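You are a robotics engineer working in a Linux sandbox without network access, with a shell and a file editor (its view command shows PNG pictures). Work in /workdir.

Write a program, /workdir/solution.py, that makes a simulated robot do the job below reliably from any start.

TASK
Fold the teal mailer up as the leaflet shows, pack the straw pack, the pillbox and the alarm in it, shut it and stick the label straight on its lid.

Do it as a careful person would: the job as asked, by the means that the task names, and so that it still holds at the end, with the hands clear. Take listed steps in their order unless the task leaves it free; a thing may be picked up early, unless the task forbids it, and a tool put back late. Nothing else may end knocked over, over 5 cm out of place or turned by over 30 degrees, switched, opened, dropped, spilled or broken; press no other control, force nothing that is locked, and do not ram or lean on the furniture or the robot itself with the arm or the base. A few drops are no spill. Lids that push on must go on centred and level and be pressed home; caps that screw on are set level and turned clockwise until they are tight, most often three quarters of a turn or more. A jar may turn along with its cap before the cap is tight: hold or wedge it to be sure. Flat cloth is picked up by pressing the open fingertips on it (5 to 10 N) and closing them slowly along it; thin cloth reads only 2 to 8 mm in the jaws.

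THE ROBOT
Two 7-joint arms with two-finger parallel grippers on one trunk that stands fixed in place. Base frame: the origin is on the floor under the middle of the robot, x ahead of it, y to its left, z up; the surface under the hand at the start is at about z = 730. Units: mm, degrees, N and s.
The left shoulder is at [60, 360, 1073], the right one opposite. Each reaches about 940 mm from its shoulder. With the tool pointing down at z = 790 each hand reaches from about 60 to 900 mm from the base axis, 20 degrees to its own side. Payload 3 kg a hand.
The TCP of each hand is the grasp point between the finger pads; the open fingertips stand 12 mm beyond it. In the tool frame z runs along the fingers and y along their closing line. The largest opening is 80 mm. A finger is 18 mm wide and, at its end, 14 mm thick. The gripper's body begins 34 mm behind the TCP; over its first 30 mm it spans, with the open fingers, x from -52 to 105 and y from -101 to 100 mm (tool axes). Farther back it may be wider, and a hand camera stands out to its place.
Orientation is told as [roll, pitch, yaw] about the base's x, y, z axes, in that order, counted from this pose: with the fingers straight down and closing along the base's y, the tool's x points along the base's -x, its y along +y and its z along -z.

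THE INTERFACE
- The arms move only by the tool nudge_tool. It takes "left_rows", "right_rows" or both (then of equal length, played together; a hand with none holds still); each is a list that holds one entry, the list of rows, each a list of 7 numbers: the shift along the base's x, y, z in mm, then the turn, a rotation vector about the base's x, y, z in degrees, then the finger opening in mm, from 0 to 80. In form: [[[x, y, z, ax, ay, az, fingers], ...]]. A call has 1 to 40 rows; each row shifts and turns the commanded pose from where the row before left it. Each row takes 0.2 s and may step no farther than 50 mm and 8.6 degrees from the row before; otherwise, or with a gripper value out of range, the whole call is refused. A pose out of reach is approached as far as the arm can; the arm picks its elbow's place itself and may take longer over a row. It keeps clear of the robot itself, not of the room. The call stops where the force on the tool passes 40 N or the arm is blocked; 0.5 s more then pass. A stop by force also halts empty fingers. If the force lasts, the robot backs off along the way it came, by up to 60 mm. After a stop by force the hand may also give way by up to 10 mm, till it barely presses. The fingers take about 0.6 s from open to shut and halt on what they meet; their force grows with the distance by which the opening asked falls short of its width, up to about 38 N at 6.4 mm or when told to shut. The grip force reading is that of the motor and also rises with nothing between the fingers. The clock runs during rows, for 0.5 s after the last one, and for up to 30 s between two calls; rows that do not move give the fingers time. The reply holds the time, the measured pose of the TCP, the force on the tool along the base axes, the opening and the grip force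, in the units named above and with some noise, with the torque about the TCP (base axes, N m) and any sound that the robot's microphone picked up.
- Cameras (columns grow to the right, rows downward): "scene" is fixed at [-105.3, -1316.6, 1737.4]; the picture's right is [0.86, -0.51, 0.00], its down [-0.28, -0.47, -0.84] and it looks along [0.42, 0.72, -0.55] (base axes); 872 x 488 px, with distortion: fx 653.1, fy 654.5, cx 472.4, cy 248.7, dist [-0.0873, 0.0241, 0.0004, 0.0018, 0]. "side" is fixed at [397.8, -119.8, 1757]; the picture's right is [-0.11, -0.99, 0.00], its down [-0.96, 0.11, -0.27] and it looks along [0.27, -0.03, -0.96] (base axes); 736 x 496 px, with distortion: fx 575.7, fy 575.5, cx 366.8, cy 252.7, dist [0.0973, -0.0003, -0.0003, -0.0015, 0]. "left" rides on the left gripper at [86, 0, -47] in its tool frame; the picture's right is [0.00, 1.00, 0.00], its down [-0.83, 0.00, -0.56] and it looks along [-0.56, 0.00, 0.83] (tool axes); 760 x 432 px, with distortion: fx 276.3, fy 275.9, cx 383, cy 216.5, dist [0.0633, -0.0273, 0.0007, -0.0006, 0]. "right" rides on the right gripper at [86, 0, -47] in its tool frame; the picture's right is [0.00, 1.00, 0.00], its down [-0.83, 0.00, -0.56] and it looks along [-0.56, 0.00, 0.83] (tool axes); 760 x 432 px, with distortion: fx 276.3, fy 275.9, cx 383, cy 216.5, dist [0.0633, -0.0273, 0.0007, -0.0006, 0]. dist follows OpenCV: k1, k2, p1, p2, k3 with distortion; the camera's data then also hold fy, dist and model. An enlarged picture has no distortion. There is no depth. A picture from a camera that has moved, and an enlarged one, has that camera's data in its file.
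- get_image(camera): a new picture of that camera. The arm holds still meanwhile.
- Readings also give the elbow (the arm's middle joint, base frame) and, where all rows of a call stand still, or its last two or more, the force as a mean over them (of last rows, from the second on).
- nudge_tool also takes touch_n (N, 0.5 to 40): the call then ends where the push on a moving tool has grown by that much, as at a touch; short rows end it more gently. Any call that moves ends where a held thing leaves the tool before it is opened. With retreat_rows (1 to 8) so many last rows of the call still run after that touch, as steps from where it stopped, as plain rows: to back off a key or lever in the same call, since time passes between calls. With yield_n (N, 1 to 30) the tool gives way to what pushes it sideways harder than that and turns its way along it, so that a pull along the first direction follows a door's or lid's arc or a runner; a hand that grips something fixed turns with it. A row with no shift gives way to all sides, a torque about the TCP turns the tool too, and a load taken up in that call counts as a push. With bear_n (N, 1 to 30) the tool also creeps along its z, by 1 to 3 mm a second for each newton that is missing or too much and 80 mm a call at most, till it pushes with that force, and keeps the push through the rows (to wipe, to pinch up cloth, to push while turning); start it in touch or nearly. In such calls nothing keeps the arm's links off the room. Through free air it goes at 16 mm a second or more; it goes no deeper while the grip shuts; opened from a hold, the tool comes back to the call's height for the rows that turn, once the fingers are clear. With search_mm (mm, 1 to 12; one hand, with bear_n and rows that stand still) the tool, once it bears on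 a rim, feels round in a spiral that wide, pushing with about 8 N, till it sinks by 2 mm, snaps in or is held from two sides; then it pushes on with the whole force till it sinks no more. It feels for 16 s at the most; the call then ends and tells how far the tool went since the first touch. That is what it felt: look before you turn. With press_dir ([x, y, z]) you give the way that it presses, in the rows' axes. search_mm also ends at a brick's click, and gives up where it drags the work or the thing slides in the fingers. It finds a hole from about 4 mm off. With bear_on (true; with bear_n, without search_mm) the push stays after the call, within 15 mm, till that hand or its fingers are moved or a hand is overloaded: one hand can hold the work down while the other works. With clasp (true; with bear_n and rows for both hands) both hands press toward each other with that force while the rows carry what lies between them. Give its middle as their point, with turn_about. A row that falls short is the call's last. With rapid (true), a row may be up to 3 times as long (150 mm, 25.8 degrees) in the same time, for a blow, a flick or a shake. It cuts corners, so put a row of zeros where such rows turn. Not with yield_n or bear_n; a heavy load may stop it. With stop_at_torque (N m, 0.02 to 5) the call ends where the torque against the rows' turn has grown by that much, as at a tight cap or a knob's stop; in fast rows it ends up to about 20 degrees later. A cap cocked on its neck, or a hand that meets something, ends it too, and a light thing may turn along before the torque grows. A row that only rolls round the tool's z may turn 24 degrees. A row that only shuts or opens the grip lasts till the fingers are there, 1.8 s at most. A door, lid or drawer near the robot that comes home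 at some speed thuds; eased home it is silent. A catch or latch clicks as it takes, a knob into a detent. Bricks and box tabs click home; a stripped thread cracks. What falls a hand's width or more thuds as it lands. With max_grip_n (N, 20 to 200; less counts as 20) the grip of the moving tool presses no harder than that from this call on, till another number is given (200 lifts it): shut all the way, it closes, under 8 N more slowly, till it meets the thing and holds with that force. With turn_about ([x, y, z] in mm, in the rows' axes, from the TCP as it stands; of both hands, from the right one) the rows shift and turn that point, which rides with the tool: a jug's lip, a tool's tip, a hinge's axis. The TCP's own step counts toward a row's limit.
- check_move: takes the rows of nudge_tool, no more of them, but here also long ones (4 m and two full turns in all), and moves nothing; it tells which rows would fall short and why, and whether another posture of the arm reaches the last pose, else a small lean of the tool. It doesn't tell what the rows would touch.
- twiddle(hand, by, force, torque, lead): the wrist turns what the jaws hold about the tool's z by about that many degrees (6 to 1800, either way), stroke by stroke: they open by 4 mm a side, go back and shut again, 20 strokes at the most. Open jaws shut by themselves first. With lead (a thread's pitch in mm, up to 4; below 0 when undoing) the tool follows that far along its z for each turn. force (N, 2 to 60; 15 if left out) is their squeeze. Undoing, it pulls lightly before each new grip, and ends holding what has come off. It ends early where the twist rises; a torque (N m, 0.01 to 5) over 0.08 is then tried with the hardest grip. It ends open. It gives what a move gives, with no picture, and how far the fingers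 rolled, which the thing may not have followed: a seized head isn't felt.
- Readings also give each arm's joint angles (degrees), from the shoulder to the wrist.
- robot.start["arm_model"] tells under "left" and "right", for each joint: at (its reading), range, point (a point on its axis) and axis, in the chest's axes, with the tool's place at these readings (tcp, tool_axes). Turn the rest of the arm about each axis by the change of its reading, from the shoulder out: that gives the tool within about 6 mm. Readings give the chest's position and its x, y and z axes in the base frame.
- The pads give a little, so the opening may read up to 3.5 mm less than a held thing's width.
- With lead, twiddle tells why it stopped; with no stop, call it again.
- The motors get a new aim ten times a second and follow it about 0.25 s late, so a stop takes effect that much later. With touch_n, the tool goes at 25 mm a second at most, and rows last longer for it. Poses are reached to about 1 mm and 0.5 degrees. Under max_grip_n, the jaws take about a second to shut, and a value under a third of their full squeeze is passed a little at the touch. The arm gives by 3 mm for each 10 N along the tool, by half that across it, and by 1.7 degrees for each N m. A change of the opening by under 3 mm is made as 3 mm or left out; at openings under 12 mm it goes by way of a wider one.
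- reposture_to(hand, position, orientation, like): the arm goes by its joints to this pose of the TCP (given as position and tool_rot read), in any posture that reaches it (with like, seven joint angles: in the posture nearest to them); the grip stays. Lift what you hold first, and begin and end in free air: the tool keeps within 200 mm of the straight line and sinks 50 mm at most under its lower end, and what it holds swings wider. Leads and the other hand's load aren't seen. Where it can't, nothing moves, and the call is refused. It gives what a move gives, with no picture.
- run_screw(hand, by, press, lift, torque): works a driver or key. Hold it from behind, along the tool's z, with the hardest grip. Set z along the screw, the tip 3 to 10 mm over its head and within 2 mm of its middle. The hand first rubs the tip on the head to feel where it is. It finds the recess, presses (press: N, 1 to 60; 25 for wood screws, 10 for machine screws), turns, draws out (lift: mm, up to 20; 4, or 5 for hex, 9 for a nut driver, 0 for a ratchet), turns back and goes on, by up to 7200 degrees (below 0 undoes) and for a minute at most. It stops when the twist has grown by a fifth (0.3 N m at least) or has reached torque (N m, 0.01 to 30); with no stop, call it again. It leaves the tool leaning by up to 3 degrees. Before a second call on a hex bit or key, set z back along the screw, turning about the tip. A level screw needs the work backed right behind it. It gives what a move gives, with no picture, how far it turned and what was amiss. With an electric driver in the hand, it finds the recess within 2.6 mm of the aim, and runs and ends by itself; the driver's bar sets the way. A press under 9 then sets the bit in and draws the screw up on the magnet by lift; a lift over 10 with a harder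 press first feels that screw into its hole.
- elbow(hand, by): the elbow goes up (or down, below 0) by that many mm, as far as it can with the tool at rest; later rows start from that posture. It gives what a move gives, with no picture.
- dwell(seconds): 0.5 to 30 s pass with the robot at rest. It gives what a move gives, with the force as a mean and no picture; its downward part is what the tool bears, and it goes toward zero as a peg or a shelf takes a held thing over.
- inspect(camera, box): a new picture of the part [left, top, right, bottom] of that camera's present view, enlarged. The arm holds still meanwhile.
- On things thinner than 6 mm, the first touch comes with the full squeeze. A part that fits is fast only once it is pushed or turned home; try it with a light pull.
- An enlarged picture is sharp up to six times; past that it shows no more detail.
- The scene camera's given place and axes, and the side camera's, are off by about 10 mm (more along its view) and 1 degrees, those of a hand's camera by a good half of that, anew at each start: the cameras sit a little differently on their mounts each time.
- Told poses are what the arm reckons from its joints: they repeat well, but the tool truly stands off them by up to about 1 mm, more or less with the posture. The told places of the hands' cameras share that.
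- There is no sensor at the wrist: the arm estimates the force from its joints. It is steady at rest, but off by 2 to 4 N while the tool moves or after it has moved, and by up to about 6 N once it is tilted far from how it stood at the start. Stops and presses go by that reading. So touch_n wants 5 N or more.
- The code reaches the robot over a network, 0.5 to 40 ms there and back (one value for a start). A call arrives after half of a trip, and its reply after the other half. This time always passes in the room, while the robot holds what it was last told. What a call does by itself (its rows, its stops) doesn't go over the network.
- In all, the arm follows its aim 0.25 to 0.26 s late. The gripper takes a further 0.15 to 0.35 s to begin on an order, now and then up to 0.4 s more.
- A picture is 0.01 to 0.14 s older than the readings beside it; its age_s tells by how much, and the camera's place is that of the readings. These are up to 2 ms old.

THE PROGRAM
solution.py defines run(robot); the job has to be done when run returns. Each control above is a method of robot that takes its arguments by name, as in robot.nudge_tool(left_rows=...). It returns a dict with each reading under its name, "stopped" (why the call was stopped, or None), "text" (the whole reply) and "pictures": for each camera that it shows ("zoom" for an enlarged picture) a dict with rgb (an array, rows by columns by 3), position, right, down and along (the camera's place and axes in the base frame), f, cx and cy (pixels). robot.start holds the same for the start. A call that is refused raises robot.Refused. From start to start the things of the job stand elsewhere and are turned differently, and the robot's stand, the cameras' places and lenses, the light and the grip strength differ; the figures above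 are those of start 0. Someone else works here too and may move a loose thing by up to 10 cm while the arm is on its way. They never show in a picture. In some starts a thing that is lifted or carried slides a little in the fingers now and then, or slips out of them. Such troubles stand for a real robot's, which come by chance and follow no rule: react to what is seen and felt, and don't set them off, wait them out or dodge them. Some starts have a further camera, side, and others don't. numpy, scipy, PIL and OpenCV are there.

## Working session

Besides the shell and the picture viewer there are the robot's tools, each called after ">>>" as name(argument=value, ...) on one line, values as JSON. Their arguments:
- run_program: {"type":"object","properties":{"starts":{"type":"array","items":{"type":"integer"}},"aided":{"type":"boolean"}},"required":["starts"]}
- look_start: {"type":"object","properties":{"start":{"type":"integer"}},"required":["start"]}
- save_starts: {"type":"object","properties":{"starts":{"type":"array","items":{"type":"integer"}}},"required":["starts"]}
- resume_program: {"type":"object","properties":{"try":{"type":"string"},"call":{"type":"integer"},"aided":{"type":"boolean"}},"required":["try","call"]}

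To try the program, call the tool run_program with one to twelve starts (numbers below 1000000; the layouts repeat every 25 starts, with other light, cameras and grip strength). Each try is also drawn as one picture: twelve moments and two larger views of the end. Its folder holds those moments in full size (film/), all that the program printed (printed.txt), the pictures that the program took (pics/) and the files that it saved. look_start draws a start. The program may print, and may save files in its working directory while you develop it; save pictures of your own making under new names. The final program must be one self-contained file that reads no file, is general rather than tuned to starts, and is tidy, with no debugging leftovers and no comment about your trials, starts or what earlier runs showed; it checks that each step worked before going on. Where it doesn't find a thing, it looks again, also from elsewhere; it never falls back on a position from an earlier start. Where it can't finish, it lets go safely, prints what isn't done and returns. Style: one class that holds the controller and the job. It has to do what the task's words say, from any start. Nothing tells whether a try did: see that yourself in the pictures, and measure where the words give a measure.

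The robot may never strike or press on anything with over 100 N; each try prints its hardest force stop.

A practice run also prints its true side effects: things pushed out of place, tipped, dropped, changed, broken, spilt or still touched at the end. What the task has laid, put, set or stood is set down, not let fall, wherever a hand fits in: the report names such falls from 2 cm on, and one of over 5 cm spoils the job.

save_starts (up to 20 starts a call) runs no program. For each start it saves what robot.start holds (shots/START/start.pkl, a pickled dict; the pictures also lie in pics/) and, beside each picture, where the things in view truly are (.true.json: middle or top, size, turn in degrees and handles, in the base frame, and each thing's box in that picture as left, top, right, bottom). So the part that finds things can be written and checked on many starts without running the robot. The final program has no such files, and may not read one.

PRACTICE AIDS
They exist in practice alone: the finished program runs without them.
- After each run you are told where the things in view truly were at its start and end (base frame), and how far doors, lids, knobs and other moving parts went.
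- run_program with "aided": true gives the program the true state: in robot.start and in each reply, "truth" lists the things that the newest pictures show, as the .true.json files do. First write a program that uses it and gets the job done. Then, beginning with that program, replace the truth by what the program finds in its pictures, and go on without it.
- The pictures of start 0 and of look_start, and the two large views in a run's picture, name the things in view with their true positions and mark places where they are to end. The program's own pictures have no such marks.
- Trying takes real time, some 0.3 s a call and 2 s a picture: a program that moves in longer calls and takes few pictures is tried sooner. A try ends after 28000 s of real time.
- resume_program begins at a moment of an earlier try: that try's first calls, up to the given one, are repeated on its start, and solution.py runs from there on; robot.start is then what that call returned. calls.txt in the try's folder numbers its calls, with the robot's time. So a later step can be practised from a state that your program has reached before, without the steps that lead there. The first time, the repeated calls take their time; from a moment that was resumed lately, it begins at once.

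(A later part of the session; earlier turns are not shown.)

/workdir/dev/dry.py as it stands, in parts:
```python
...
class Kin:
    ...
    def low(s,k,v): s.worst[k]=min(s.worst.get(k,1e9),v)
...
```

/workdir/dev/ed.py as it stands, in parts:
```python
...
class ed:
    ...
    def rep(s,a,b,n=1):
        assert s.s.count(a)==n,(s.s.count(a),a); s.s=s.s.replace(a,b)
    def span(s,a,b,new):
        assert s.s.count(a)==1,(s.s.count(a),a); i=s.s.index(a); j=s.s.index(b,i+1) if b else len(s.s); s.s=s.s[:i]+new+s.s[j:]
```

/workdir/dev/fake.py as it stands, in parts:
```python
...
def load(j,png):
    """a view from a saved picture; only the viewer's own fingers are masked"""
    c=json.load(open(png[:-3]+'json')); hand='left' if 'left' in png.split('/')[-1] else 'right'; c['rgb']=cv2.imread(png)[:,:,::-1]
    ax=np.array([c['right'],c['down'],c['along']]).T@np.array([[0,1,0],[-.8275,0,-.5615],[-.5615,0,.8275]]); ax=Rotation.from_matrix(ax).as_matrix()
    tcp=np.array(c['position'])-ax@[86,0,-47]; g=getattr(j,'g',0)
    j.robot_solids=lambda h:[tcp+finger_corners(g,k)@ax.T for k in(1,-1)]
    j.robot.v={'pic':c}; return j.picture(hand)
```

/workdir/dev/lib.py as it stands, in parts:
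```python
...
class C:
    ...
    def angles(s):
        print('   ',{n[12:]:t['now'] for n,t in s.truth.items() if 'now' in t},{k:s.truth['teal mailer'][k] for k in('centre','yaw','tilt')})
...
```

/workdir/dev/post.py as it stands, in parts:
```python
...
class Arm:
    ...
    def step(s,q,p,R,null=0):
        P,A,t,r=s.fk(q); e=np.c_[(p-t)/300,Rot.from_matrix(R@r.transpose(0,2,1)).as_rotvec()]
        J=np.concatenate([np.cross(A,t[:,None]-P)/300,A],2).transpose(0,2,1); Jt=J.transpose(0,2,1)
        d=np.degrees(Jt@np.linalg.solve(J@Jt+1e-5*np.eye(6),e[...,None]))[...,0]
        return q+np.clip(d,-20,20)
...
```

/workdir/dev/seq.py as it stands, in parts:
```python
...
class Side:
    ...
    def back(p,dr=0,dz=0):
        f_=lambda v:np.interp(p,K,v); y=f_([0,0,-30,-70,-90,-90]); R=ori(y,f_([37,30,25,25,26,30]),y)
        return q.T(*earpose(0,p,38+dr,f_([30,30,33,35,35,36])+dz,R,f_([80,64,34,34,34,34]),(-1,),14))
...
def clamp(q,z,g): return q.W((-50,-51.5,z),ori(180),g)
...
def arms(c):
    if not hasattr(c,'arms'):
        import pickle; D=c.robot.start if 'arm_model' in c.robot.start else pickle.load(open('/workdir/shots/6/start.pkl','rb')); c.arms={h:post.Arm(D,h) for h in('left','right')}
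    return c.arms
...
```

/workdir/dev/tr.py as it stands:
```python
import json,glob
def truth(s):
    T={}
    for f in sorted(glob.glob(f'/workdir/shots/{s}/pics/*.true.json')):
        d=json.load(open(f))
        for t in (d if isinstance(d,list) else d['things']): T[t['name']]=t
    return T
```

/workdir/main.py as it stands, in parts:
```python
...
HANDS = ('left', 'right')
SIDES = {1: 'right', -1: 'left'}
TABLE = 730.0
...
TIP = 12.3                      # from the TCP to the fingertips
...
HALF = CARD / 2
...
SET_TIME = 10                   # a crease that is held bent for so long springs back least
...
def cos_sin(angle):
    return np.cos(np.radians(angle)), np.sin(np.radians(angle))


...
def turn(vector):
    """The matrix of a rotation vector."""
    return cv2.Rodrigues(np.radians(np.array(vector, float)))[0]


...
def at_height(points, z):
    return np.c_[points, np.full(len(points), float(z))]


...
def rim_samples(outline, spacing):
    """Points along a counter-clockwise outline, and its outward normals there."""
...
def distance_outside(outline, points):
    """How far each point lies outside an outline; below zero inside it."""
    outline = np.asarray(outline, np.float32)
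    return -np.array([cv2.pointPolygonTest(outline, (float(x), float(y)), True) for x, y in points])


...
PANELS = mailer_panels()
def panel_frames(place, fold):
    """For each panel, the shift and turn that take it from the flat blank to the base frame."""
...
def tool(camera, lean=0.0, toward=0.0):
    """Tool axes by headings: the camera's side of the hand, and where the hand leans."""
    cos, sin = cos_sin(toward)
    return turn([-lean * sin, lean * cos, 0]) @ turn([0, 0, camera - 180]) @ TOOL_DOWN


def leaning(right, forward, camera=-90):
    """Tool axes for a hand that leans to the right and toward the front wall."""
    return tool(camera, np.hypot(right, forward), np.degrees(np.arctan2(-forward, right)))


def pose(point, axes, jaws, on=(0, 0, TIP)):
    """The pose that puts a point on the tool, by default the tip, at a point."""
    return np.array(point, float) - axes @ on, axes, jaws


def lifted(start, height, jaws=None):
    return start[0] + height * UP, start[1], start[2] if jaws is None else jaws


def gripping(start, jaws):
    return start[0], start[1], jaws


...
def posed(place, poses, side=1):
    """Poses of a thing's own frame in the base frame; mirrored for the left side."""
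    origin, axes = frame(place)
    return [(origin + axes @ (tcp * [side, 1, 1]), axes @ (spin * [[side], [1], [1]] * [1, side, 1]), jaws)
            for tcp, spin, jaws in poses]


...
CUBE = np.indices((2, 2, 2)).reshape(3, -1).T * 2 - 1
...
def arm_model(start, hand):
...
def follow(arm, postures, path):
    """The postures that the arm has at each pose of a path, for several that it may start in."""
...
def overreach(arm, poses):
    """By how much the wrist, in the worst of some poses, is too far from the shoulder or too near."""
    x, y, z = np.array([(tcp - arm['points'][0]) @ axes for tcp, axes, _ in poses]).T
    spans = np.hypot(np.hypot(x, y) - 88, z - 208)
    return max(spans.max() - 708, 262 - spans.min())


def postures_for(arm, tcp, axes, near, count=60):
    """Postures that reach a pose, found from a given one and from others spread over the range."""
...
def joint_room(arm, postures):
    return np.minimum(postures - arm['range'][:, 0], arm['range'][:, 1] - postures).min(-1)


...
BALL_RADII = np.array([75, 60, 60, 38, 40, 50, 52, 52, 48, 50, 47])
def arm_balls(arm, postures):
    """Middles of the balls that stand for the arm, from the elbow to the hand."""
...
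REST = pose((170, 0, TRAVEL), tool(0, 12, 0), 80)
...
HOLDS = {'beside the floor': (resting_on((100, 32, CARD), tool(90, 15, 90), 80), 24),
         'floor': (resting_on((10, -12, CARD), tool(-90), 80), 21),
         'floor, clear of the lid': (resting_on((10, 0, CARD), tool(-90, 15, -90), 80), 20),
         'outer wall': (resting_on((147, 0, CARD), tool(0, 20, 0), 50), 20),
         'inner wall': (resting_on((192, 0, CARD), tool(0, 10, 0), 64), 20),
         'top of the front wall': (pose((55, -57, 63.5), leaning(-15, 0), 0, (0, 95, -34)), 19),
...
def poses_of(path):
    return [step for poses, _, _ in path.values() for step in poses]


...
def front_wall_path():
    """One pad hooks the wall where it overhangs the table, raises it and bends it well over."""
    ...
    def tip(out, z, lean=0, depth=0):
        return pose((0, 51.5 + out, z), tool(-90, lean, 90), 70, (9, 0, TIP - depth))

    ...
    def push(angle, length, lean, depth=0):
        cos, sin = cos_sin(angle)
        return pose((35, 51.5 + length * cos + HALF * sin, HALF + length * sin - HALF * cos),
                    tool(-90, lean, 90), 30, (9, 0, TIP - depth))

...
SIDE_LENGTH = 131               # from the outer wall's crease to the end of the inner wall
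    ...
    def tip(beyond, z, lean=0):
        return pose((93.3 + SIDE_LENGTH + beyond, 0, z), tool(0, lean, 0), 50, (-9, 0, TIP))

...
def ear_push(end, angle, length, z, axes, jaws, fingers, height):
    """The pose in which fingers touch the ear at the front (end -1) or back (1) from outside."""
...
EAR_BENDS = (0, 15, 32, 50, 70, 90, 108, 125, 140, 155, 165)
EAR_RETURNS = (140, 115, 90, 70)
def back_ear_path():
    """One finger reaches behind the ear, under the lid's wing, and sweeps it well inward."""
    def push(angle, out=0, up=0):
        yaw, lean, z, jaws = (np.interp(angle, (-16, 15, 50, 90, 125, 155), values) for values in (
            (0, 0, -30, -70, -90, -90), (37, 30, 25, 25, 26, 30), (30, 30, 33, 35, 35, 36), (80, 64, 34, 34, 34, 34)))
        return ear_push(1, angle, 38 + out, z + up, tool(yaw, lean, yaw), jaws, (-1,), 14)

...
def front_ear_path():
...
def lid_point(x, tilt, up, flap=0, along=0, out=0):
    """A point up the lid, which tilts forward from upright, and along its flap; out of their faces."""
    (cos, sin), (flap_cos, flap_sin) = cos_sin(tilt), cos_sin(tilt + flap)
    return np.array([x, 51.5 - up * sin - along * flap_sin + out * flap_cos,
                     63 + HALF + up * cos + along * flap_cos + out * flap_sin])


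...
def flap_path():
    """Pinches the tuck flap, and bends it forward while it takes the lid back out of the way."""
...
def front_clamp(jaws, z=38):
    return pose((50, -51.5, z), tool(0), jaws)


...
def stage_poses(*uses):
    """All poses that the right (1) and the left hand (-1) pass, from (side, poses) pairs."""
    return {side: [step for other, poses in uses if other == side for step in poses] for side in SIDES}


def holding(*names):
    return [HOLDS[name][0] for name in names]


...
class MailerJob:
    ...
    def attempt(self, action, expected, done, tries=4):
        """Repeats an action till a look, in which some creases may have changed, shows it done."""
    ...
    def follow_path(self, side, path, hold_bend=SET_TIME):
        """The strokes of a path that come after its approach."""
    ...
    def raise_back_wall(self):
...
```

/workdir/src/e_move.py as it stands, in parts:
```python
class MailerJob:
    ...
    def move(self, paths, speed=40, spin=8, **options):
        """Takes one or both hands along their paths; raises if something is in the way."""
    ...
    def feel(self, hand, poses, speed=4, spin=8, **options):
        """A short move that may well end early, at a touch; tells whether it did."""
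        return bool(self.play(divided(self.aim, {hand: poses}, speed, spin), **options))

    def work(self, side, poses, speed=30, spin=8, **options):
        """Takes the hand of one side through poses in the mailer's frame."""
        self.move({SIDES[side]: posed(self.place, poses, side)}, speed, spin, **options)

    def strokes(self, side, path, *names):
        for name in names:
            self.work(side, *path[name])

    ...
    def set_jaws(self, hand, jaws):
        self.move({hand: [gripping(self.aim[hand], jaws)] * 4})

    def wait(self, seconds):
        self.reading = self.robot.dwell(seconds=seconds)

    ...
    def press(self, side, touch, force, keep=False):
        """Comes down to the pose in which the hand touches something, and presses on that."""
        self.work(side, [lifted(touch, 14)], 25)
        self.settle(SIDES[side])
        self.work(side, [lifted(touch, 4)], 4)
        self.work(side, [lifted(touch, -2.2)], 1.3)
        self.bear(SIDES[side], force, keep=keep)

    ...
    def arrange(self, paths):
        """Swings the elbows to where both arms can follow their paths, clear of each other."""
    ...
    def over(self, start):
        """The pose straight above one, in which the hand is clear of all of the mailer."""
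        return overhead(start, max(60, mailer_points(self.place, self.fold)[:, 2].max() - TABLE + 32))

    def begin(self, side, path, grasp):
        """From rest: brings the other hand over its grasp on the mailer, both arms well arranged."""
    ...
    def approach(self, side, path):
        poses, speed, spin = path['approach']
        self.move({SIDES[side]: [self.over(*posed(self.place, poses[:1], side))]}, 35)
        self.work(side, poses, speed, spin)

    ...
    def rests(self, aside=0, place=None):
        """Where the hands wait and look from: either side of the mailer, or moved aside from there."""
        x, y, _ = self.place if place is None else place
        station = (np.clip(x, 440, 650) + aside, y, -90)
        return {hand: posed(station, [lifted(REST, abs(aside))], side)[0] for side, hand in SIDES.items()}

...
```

```bash
cd /workdir
cp -r src src_v1; sed -n 80,120p dev/dry.py; cat dev/ed.py dev/build.py
cat > dev/t_geo.py <<'E'
import sys,pickle,numpy as np; sys.path.insert(0,'/workdir'); sys.path.insert(0,'/workdir/dev')
from main import *; import main
np.set_printoptions(precision=0,suppress=True,linewidth=200)
START=pickle.load(open('/workdir/shots/0/start.pkl','rb')); ARMS={h:arm_model(START,h) for h in HANDS}
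FINE={'body':((-14,-101,-112),(21,101,-34)),'box':((-52,-14,-90),(0,14,-45)),'cam':((74,-17,-91),(111,17,-50)),'rod':((21,-8,-104),(90,8,-60)),'wrist':((-44,-44,-290),(44,44,-105))}
def dense(name,step=4):
    o=PANELS[name]['outline']; g=np.mgrid[o[:,0].min():o[:,0].max():step,o[:,1].min():o[:,1].max():step].reshape(2,-1).T
    return at_height(np.vstack([g[distance_outside(o,g)<0],rim_samples(o,3)[0]]),HALF)
DENSE={n:dense(n) for n in PANELS}
def fold(**k):
    f={n:0. for n in PANELS if n!='floor'}; S={''.join(w[0] for w in n.split()):n for n in f}
    for a,v in k.items(): f[S[a]]=v
    return f
def gaps(step,f,lim=12,skip=(),fingers=True):
    """step in the mailer's frame; returns parts nearer than lim"""
    F=panel_frames((0,0,0),f); tcp,ax,g=step; out=[]
    parts=dict(FINE)
    if fingers:
        for s in(1,-1):
            for i,(z0,z1,w) in enumerate(((-4,12.3,18),(-20,-4,23),(-34,-20,26))):
                y=sorted((s*g/2,s*(g/2+w))); parts['f%+d_%d'%(s,i)]=((-9.5,y[0],z0),(9.5,y[1],z1))
    for p,(lo,hi) in parts.items():
        lo,hi=np.array(lo,float),np.array(hi,float); z=(tcp+np.where(CUBE>0,hi,lo)@ax.T)[:,2].min()
        if z<lim and p[0]!='f': out.append('%s/table %.0f'%(p,z))
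        for n in PANELS:
            if p[0]=='f' and n in skip: continue
            P=(DENSE[n]@F[n][1].T+F[n][0]-[0,0,TABLE]-tcp)@ax; d=np.abs(P-(lo+hi)/2)-(hi-lo)/2
            d=(np.linalg.norm(np.maximum(d,0),axis=1)+np.minimum(d.max(1),0)).min()-HALF
            if d<lim: out.append('%s/%s %.0f'%(p,''.join(w[0] for w in n.split()),d))
    return out
def feasible(hand,path,n=300):
    arm=ARMS[hand]; Q=postures_for(arm,*path[0][:2],np.array(START[hand+'_joint angles']),n)
    if not len(Q): return 'none (over %.0f)'%overreach(arm,path)
    P=follow(arm,Q,path); room=joint_room(arm,P).min(0); B=arm_balls(arm,P); low=(B[...,:8,2]-TABLE-BALL_RADII[:8]).min((0,2))
    i=np.argmax(np.minimum(room,low/2)); return 'over %.0f room %.0f low %.0f q0 %s q1 %s'%(overreach(arm,path),room[i],low[i],P[0,i],P[-1,i])
def tilted(step,angle,pivot):
    R=turn([0,-angle,0]); o=np.array([pivot,0,0.]); return R@(step[0]-o)+o,R@step[1],step[2]
E
cat > /tmp/t1.py <<'E'
from t_geo import *
def mk(cam,psi,tipx,tipu):
    def pinch(tilt,wall,lid,jaws=0,back=0):
        c,s=cos_sin(wall); R=turn([lid-90,0,0]); tcp,ax,_=pose((tipx,0,tipu),tool(cam,90-psi,0),0,(0,0,TIP+back))
        return tilted((np.array([0,51.5+63*c,HALF+63*s])+R@tcp,R@ax,jaws),tilt,-200)
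    return pinch
W=((18,0,0),(18,12,22),(14,30,38),(7,50,50),(0,70,52),(0,100,52),(0,120,50),(0,142,48),(0,115,42),(0,88,36))
for cam,psi,x,u in((180,20,106,58),(180,35,106,56),(0,50,104,55),(0,40,104,58)):
    p=mk(cam,psi,x,u); print('cam',cam,'psi',psi)
    for w in W[4:]: print('   ',w,gaps(p(*w),fold(fw=84,bw=w[1],l=w[2]-w[1]),12,('right lid wing',)))
    print('   low',[round((s[0]+np.where(CUBE>0,FINE['body'][1],FINE['body'][0])@s[1].T)[:,2].min()) for s in [p(*w) for w in W]])
    for place in((365,0,-90),(440,0,-90),(513,0,-90),(513,60,-90),(510,-40,-70),(510,-80,-50)):
        print('   ',place,feasible('left',posed(place,[p(18,0,0,80,60)]+[p(*w) for w in W],-1)))
E
cd dev; export OMP_NUM_THREADS=1 OPENBLAS_NUM_THREADS=1; PYTHONPATH=. python /tmp/t1.py
```

```text
    k=Kin(n); j=Dry(k); j.n=n; k.job=j; j.notes=[]; t0=time.time(); out=[]
    for i,(what,f) in enumerate(j.steps()[:last]):
        k.worst={}
        try: f()
        except RuntimeError as e: out.append(f'   {i} FAILED {e} {j.notes}'); break
        bad=['%s %.0f'%(a,v) for a,v in k.worst.items() if v<LIM[a.split()[0]]]
        if bad or j.notes: out.append(f'   {i} {what[:22]}: '+', '.join(bad)+' | '+'; '.join(j.notes))
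        j.notes=[]
    print(n,'edge',j.edge,'wall',j.wall_place,'tray',j.tray_place,'lid',j.lid_place,'t %.0f'%k.t,'real %.0f'%(time.time()-t0)); print('\n'.join(out),flush=True); return j
if __name__=='__main__':
    for n in sys.argv[1:]: dry(*map(int,n.split(':')))
"""edit helper: with ed('e_move') as f: f.rep(a,b); f.span(start,end,new)"""
class ed:
    def __init__(s,n): s.p=f'/workdir/src/{n}.py' if '/' not in n else n; s.s=open(s.p).read()
    def __enter__(s): return s
    def __exit__(s,t,*a):
        if t is None: open(s.p,'w').write(s.s)
    def rep(s,a,b,n=1):
        assert s.s.count(a)==n,(s.s.count(a),a); s.s=s.s.replace(a,b)
    def span(s,a,b,new):
        assert s.s.count(a)==1,(s.s.count(a),a); i=s.s.index(a); j=s.s.index(b,i+1) if b else len(s.s); s.s=s.s[:i]+new+s.s[j:]
import glob
open('/workdir/main.py','w').write(''.join(open(f).read() for f in sorted(glob.glob('/workdir/src/[a-z]_*.py'))))Traceback (most recent call last):
  File "/tmp/t1.py", line 1, in <module>
    from t_geo import *
  File "/workdir/dev/t_geo.py", line 2, in <module>
    from main import *; import main
    ^^^^^^^^^^^^^^^^^^
  File "/workdir/main.py", line 9, in <module>
    import cv2
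ModuleNotFoundError: No module named 'cv2'
```

```bash
cd /workdir/dev; export OMP_NUM_THREADS=1 OPENBLAS_NUM_THREADS=1; cp /tmp/t1.py t_x.py; python t_x.py
```

```text
cam 180 psi 20
    (0, 70, 52) ['body/rlw 12']
    (0, 100, 52) ['body/rlw 12']
    (0, 120, 50) ['body/rlw 12']
    (0, 142, 48) ['body/rlw 12']
    (0, 115, 42) ['body/rlw 12']
    (0, 88, 36) ['body/rlw 12']
   low [11, 56, 77, 74, 46, 49, 37, 18, 24, 18]
    (365, 0, -90) over -98 room -10 low 65 q0 [ 114.  -98. -106.  115.  -28.   58. -176.] q1 [ 101. -109. -115.  133.  -42.   47. -210.]
    (440, 0, -90) over -124 room -12 low 67 q0 [ 124.  -98. -103.   98.  -23.   65. -179.] q1 [ 111. -110. -108.  119.  -37.   52. -212.]
    (513, 0, -90) over -52 room -16 low 71 q0 [ -42.   98.   79.   75.  -19.   74. -183.] q1 [ -59.  110.   78.  103.  -31.   58. -215.]
    (513, 60, -90) over -49 room -17 low 73 q0 [ 133.  -98. -101.   74.  -20.   79. -184.] q1 [ 115. -110. -102.  103.  -32.   64. -216.]
    (510, -40, -70) over -137 room -6 low 58 q0 [ -64.   93.   71.  114.  -18.   37. -178.] q1 [ -69.  105.   66.  128.  -37.   22. -208.]
    (510, -80, -50) over -88 room 8 low 144 q0 [-50.  45.  57. 133.  91.  35. 111.] q1 [-38.  47.  53. 136. 118.  42.  48.]
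cam 180 psi 35
    (0, 70, 52) ['body/rlw 11']
    (0, 100, 52) ['body/rlw 11']
    (0, 120, 50) ['body/rlw 11']
    (0, 142, 48) ['body/rlw 11']
    (0, 115, 42) ['body/rlw 11']
    (0, 88, 36) ['body/rlw 11']
   low [8, 59, 82, 82, 54, 57, 45, 25, 31, 24]
    (365, 0, -90) over -117 room -4 low 99 q0 [ -54.   97.   76.   98.  -22.   78. -180.] q1 [ -70.  103.   71.  127.  -41.   59. -207.]
    (440, 0, -90) over -51 room -7 low 102 q0 [ -41.   98.   78.   75.  -19.   88. -183.] q1 [ -61.  104.   76.  111.  -37.   65. -210.]
    (513, 0, -90) none (over 20)
    (513, 60, -90) none (over 22)
    (510, -40, -70) over -115 room -0 low 90 q0 [ 125.  -95. -106.   96.  -15.   61. -180.] q1 [ 116.  -99. -110.  121.  -35.   38. -205.]
    (510, -80, -50) over -96 room 7 low 87 q0 [ -70.   87.   68.  130.   -6.   24. -183.] q1 [ -60.   87.   61.  140.  -32.   -4. -199.]
cam 0 psi 50
    (0, 70, 52) ['body/rlw 10']
    (0, 100, 52) ['body/rlw 10']
    (0, 120, 50) ['body/rlw 10']
    (0, 142, 48) ['body/rlw 10']
    (0, 115, 42) ['body/rlw 10']
    (0, 88, 36) ['body/rlw 10']
   low [5, 60, 85, 86, 59, 62, 50, 30, 35, 28]
    (365, 0, -90) over -54 room 39 low 156 q0 [  5.  60.   2.  73.  47. 111. -42.] q1 [ 10.  33.   4. 118.  50.  79. -89.]
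    (440, 0, -90) none (over 19)
    (513, 0, -90) none (over 90)
    (513, 60, -90) none (over 89)
    (510, -40, -70) over -39 room 34 low 147 q0 [ -0.  65.   1.  67.  59. 104. -34.] q1 [  8.  38.   3. 109.  63.  73. -81.]
    (510, -80, -50) over -118 room 40 low 154 q0 [-27.  47.  30. 110.  58.  70. -42.] q1 [-24.  37.  43. 129.  75.  40. -86.]
cam 0 psi 40
    (0, 70, 52) ['body/rlw 11']
    (0, 100, 52) ['body/rlw 11']
    (0, 120, 50) ['body/rlw 11']
    (0, 142, 48) ['body/rlw 11']
    (0, 115, 42) ['body/rlw 11']
    (0, 88, 36) ['body/rlw 11']
   low [7, 59, 83, 82, 55, 58, 46, 26, 31, 25]
    (365, 0, -90) over -98 room 39 low 170 q0 [ 31.  60. -36.  85.  75. 119. -53.] q1 [  48.   41.  -39.  120.   76.   98. -101.]
    (440, 0, -90) over -25 room 32 low 156 q0 [  2.  67.   2.  60.  53. 109. -36.] q1 [  6.  41.   4. 106.  55.  83. -88.]
    (513, 0, -90) none (over 47)
    (513, 60, -90) none (over 47)
    (510, -40, -70) over -87 room 44 low 156 q0 [ -7.  55.   9.  84.  59.  89. -38.] q1 [ -4.  38.  16. 114.  68.  66. -86.]
    (510, -80, -50) over -102 room 41 low 163 q0 [-40.  48.  44. 120.  61.  54. -45.] q1 [-44.  55.  63. 132.  77.  21. -97.]
```

```bash
cd /workdir/dev; export OMP_NUM_THREADS=1 OPENBLAS_NUM_THREADS=1; cat > e1.py <<'E'
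from ed import ed
with ed('b_arm') as f:
    f.rep('''def tip_at(start''','''def withdrawn(start, distance):
    """A pose drawn back along its own fingers."""
    return start[0] - distance * start[1][:, 2], start[1], start[2]


def swung_about(start, point, vector):
    """A pose carried along by a turn about a point."""
    return point + turn(vector) @ (start[0] - point), turn(vector) @ start[1], start[2]


def tip_at(start''')
    f.rep('''((-140, -70, 0), (140, 70, 70))], float)''','''((-140, -70, 0), (140, 70, 70)),
                       ((-136, 0, 60), (136, 205, 150))], float)''')
with ed('c_paths') as f:
    f.span("         'floor': (resting","         'outer wall'","")
    f.span("         'inner wall': (resting","         'top of the front","")
    f.span("BACK_LENGTH = 219.8","def ear_push",'''def clamp(jaws=0, x=55, right=8, forward=0):
    """The front wall between the fingers, which make it lean forward by some degrees."""
    return swung_about(pose((x, -51.5, 37), leaning(right, 0, 0), jaws), np.array([0, -51.5, HALF]), [forward, 0, 0])


def tilted(start, angle, pivot):
    """A pose that rides with the mailer while its right side is tilted up about the line X = pivot."""
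    return swung_about(start, np.array([pivot, 0, 0.0]), [0, -angle, 0])


def tilting(start, angles, pivot):
    """The same for the hand of the other side, through some angles."""
    return [tilted(start, -angle, -pivot) for angle in angles]


def finely(rows, parts):
    """The rows of a table, with further ones put in between them."""
    return np.array([np.interp(np.arange(0, len(rows) - 0.99, 1 / parts), range(len(rows)), column)
                     for column in np.transpose(rows)]).T


BACK_CLAMP = clamp(0, -20, -10, 7)
BACK_PIVOT = -215
# The mailer's tilt, and the slopes of the back wall and the lid, while these are raised.
BACK_RAISING = finely(((21, 0, 0), (21, 12, 22), (16, 30, 38), (8, 50, 50), (0, 70, 52)), 3)


def back_wall_path():
    """Pinches a wing of the lid while the mailer is tilted; bends the back wall over and the lid back."""
    def pinch(tilt, wall, lid, jaws=0):
        cos, sin = cos_sin(wall)
        ridge = np.array([0, 51.5 + 63 * cos, HALF + 63 * sin])
        upright = pose(ridge + [104, 0, 57], tool(0, 50, 0), jaws)
        return tilted(swung_about(upright, ridge, [lid - 90, 0, 0]), tilt, BACK_PIVOT)

    entry, rest = pinch(*BACK_RAISING[0], 80), pinch(0, 90, 38, 40)
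    return dict(approach=([lifted(withdrawn(entry, 65), 110), withdrawn(entry, 65)], 25, 8),
                enter=([entry], 10, 8),
                rise=([pinch(*angles) for angles in BACK_RAISING], 7, 4),
                bend=([pinch(0, *angles) for angles in finely(((70, 52), (100, 52), (122, 50), (143, 48)), 3)], 4, 4),
                ease=([pinch(0, *angles) for angles in finely(((135, 46), (112, 42), (90, 38)), 3)], 6, 4),
                leave=([withdrawn(rest, 55), lifted(withdrawn(rest, 55), 100)], 20, 8))


''')
    f.rep('''        return ear_push(1, angle, 38 + out, z + up, tool(yaw, lean, yaw), jaws, (-1,), 14)
''','''        return ear_push(1, angle, 38 + out, z + up, tool(yaw, lean, yaw), jaws, (-1,), 14)

    def pinch(angle, jaws=0):
        return swung_about(pose((90, 22, 34), tool(-90, 20, -90), jaws), np.array([0, 51.5, HALF]), [angle, 0, 0])
''')
    f.rep('''                leave=([push(angle) for angle in EAR_RETURNS] + [push(70, 0, 60)], 10, 8))''',
'''                ease=([push(angle) for angle in EAR_RETURNS[:3]] + [pinch(-10, 34)], 10, 8),
                square=([pinch(-10)] * 5 + [pinch(-4), pinch(3)] + [pinch(3, 34)] * 3, 3, 8),
                leave=([lifted(pinch(3, 34), 60)], 15, 8))''')
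    f.rep('''def roll_path():''','''SIDE_LENGTH = 131               # from the outer wall's crease to the end of the inner wall


def roll_path():''')
    f.rep('''                wedge=([tip(SIDE_LENGTH + 16, 9.5), tip(SIDE_LENGTH - 6, 9.5)], 4, 8),''','''                wedge=([tip(SIDE_LENGTH + 16, 14), lift[0]], 6, 8),''')
    f.rep('''    return dict(approach=([pinch(7, 10, 70, 90), pinch(7, 10, 70)], 20, 8),
''','''    def hook(tilt, beyond=0):
        lean = np.interp(tilt, [-50, -25], [-5, -15])
        return pose(lid_point(20, tilt, 156 + beyond), tool(0, lean, -90), 70, (0, 35, TIP - 22))

    return dict(approach=([lifted(hook(lid - 4, 14), 60), hook(lid - 4, 14)], 20, 8),
                hook=([hook(tilt, -2) for tilt in np.linspace(lid - 2, -20, 6)] + [pinch(-20, 0, 30)], 8, 4),
''')
    f.rep('''def flap_path():
    """Pinches the tuck flap, and bends it forward while it takes the lid back out of the way."""''','''def flap_path(lid=-55):
    """Picks up the lid by its tuck flap, and bends that forward while it takes the lid back again."""''')
    f.rep('''((-5, 15), (-20, 30), (-35, 46), (-52, 64),''','''((-26, 14), (-34, 30), (-44, 46), (-56, 64),''')
    f.span('def front_clamp','def packing_path','')
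    f.span("WALL_STAGE =","LID_STAGE =",'''WALL_STAGE = stage_poses((1, holding('beside the floor') + tilting(BACK_CLAMP, BACK_RAISING[:, 0], BACK_PIVOT)),
                         (-1, poses_of(front_wall_path()) + poses_of(back_wall_path())))
TRAY_STAGE = stage_poses(
    *[(side, poses_of(path)) for side in SIDES for path in (back_ear_path(), front_ear_path(), roll_path())],
    *[(side, holding('outer wall') + [clamp()]) for side in SIDES])
''')
with ed('e_move') as f:
    f.span("    def begin(self","    def approach(",'''    def begin(self, side, path, grasps):
        """From rest: brings the other hand over its grasp on the mailer, both arms well arranged."""
        worker, self.holder = SIDES[side], SIDES[-side]
        rest, poses = self.rests()[worker], posed(self.place, poses_of(path), side)
        poses = [self.over(poses[0]), *poses, self.over(poses[-1]), rest]
        grasps = posed(self.place, grasps, -side)
        self.arrange({worker: [rest] * (len(grasps) + 1) + poses,
                      self.holder: [self.over(grasps[0])] + grasps + grasps[-1:] * len(poses)})
        self.move({worker: [rest] * 2, self.holder: [self.over(grasps[0]), lifted(grasps[0], 60)]}, 35)

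    def begin_holding(self, side, path, hold):
        """Holds the mailer down with the other hand, and brings this one to the start of its path."""
        touch, force = HOLDS[hold]
        self.begin(side, path, [touch])
        self.press(-side, touch, force, keep=True)
        self.approach(side, path)

    def begin_clamping(self, side, path, *grasps):
        """The same with the front wall in the other hand, which may go on to further poses later."""
        self.begin(side, path, [gripping(grasps[0], 44), *grasps])
        self.work(-side, [gripping(grasps[0], 44)], 15)
        self.pinch(self.holder)
        self.approach(side, path)

''')
    f.rep("self.pinching = set()           # the hands that have card between their fingers","self.pinching = {}              # the hands that have card in their fingers, and where they took it")
    f.span("    def pinch(self","    def rest(self",'''    def pinch(self, hand):
        self.set_jaws(hand, 0)
        self.pinching[hand] = self.aim[hand]

    def unpinch(self, hand):
        """Lets go of the card; the hand that holds the mailer sets that down first."""
        if hand in self.pinching:
            taken = self.pinching.pop(hand)
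            if hand == self.holder:
                self.feel(hand, [taken], 6, 3)
            self.set_jaws(hand, 36)
            self.move({hand: [withdrawn(self.aim[hand], 45)]}, 15)

    def rise(self):
        """Takes both hands straight up, the one that holds the mailer last, and lets go of that."""
        for hand in sorted(HANDS, key=lambda hand: hand == self.holder):
            self.unpinch(hand)
            if self.over(self.aim[hand])[0][2] > self.aim[hand][0][2] + 20:
                self.move({hand: [self.over(self.aim[hand])]}, 30)
            if self.holder not in (None, hand):
                self.move({hand: [self.rests()[hand]]})
        self.holder = None

''')
with ed('h_job') as f:
    f.span("        grips = {side: [posed(place, [front_pinch","    def keep_in_place",'''        grip = clamp(0, 40, 0, 3)
        grips = {side: [posed(place, [grip], side)[0] for place in way] for side in SIDES}
        side = min(SIDES, key=lambda side: overreach(self.arms[SIDES[side]], grips[side] + [lifted(grips[side][0], 80)]))
        hand, other, start = SIDES[side], SIDES[-side], gripping(grips[side][0], 44)
        aside = self.rests(place=(goal[0], side * max(side * place[1] + 40 for place in way), -90))[other]
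        self.arrange({hand: [self.over(start)] + grips[side], other: [aside] * (len(way) + 1)})
        self.move({hand: [self.over(start), lifted(start, 50)], other: [aside] * 2}, 30)
        self.move({hand: [start]}, 15)
        self.pinch(hand)
        self.move({hand: grips[side]}, 13, 3.1)
        self.place = way[-1]

''')
    f.span("            if name == 'hover':","            if name == 'bend'","")
    f.span("    def edge_height","    def make_room","")
    f.span("    def raise_back_wall","    def fold_ear",'''    def raise_back_wall(self):
        def action():
            lowering = tilting(BACK_CLAMP, BACK_RAISING[:, 0], BACK_PIVOT)
            self.begin_clamping(-1, path, BACK_CLAMP, lowering[0], BACK_CLAMP)
            self.work(1, lowering[::-1], 10)
            self.strokes(-1, path, 'enter')
            self.pinch('left')
            poses, speed, spin = path['rise']
            self.move({'left': posed(self.place, poses, -1), 'right': posed(self.place, lowering)}, speed, spin)
            self.strokes(-1, path, 'bend')
            self.wait(SET_TIME)
            self.strokes(-1, path, 'ease')
            self.unpinch('left')
            self.strokes(-1, path, 'leave')

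        path = back_wall_path()
        self.attempt(action, {'back wall': 86, 'lid': -55}, lambda: self.fold['back wall'] > 70)

''')
    f.span("        hand, path = SIDES[side], roll_path()","        for _ in range(4):\n            self.feel(hand, posed(self.place, path['pinch']",'''        hand, path, rolled = SIDES[side], roll_path(), self.fold[f'{SIDES[-side]} outer wall'] > 45
        grasp = clamp(forward=-1)
        raising = tilting(grasp, np.linspace(0, 8.5 if rolled else 6, 4), -94 if rolled else -215)
        self.begin_clamping(side, path, clamp(forward=6), raising[-1], grasp)
        self.work(-side, raising, 6, 3)
        self.strokes(side, path, 'wedge')
        self.work(-side, raising[::-1] + [lifted(grasp, -2.5)], 4, 3)
        self.pinching[self.holder] = self.aim[self.holder]
        self.strokes(side, path, 'lift', 'over')
        self.unpinch(self.holder)
        self.work(-side, [REST], 25)
        self.holder, self.clicked = None, False
        self.strokes(side, path, 'down')
''')
    f.rep('''                break
        self.unpinch(hand)
        self.strokes(side, path, 'leave')''','''                break
        self.set_jaws(hand, 30)
        self.strokes(side, path, 'leave')''')
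    f.rep('''            self.begin_holding(-1, path, 'top of the front wall')
            self.pinch('left')''','''            path = flap_path(self.fold['lid'])
            self.begin_holding(-1, path, 'top of the front wall')
            self.strokes(-1, path, 'hook')
            self.pinch('left')''')
    f.rep('''        path = flap_path()
        self.box''','''        self.box''')
    f.span("            self.begin(side, path, front_clamp(30))","            self.follow_path(side, path)","            self.begin_clamping(side, path, clamp(right=0))\n")
    f.span("                *[(f'loosen the","                *[(f'fold in the","")
E
python e1.py && python build.py && cat > t_x.py <<'E'
from t_geo import *
print('back wall'); p=back_wall_path()
for w,s in zip(finely(((70, 52), (100, 52), (122, 50), (143, 48)), 3),p['bend'][0]):
    f=fold(fw=83,bw=w[0],l=w[1]-w[0]); print(w,gaps(s,f,9,('right lid wing',)),gaps(posed((0,0,0),[BACK_CLAMP],-1)[0][:0] or (lambda q:(q[0]-[0,0,TABLE],q[1],q[2]))(posed((0,0,0),[BACK_CLAMP],-1)[0]),f,12,('front wall',)))
print('low',[round((s[0]+np.where(CUBE>0,FINE['body'][1],FINE['body'][0])@s[1].T)[:,2].min()) for s in poses_of(p)])
for bw,l in((86,-55),(78,-62),(88,-45)):
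    print('ears',bw,l); p=back_ear_path()
    for k in p:
        ang={'approach':[0]*3,'bend':EAR_BENDS,'ease':(140,115,90,90)}.get(k,[90]*20)
        for a,s in zip(ang,p[k][0]):
            g=gaps(s,fold(fw=84,bw=bw,l=l,rbe=min(a,154)),7,('right back ear',))
            if g: print('   ',k,a,g)
    print('   hold',gaps(HOLDS['outer wall'][0],fold(fw=84,bw=bw,l=l),10,('right outer wall','right wall top','right inner wall')))
print('flap'); p=flap_path()
T=dict(fw=90,bw=90,rbe=90,lbe=90,rfe=90,lfe=90,row=90,low=90,rwt=90,lwt=90,riw=90,liw=90)
for t,s in zip([-55,-55]+list(np.linspace(-55,-20,6))+[-20],p['approach'][0]+p['hook'][0]): print(t,s[0],gaps(s,fold(l=t,**T),8))
E
python t_x.py
```

```text
back wall
[70. 52.] [] []
[80. 52.] [] []
[90. 52.] [] []
[100.  52.] [] []
[107.  51.] [] []
[115.  51.] [] ['body/l 9']
[122.  50.] [] ['body/l 7']
[129.  49.] [] ['body/l 5']
[136.  49.] [] ['body/l 5']
[143.  48.] [] ['body/l 6']
low [159, 49, 31, 31, 47, 65, 83, 87, 93, 98, 96, 93, 90, 79, 67, 54, 54, 57, 58, 57, 54, 49, 44, 38, 31, 24, 27, 29, 31, 32, 32, 31, 28, 50, 150]
ears 86 -55
    approach 0 ['body/rlw -3', 'f-1_2/rlw 6']
    bend 0 ['body/rlw 7']
    bend 70 ['body/fw 2', 'body/rfe 5']
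    bend 90 ['body/fw 3']
    bend 155 ['rod/fw 4']
    bend 165 ['cam/fw 4', 'rod/fw 1']
    ease 90 ['body/fw 3']
   hold ['body/rfe 8', 'body/rbe 7', 'f+1_0/rfe 8', 'f+1_1/rfe 4', 'f+1_2/rfe 4', 'f-1_0/rbe 8', 'f-1_1/rbe 4', 'f-1_2/rbe 3']
ears 78 -62
    approach 0 ['body/rlw -10', 'f-1_1/rlw 6', 'f-1_2/rlw -1']
    bend 0 ['body/rlw 1']
    bend 70 ['body/fw 2', 'body/rfe 5']
    bend 90 ['body/fw 3']
    bend 155 ['rod/fw 4']
    bend 165 ['cam/fw 4', 'rod/fw 1']
    ease 90 ['body/fw 3']
   hold ['body/rfe 8', 'body/rbe 8', 'f+1_0/rfe 8', 'f+1_1/rfe 4', 'f+1_2/rfe 4', 'f-1_0/rbe 8', 'f-1_1/rbe 7', 'f-1_2/rbe 8']
ears 88 -45
    approach 0 ['body/rlw 2']
    bend 70 ['body/fw 2', 'body/rfe 5']
    bend 90 ['body/fw 3']
    bend 155 ['rod/fw 4']
    bend 165 ['cam/fw 4', 'rod/fw 1']
    ease 90 ['body/fw 3']
   hold ['body/rfe 8', 'body/rbe 7', 'f+1_0/rfe 8', 'f+1_1/rfe 4', 'f+1_2/rfe 4', 'f-1_0/rbe 7', 'f-1_1/rbe 3', 'f-1_2/rbe 3']
flap
-55 [ 20. 231. 199.] []
-55 [ 20. 231. 139.] ['f+1_0/tf 3', 'f+1_1/tf -7']
-55.0 [ 20. 215. 136.] ['f+1_0/tf -2', 'f+1_1/tf -7', 'f+1_2/tf 3']
-48.0 [ 20. 203. 151.] ['f+1_0/tf -4', 'f+1_1/tf -6', 'f+1_2/tf 4']
-41.0 [ 20. 188. 164.] ['f+1_0/tf -7', 'f+1_1/tf -5', 'f+1_2/tf 5']
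-34.0 [ 20. 172. 175.] ['f+1_0/tf -8', 'f+1_1/tf -4', 'f+1_2/tf 6']
-27.0 [ 20. 154. 183.] ['f+1_0/tf -6', 'f+1_1/tf -3', 'f+1_2/tf 6']
-20.0 [ 20. 135. 191.] ['f+1_0/tf -3', 'f+1_1/tf -2', 'f+1_2/tf 6']
-20 [ 20. 102. 203.] []
```

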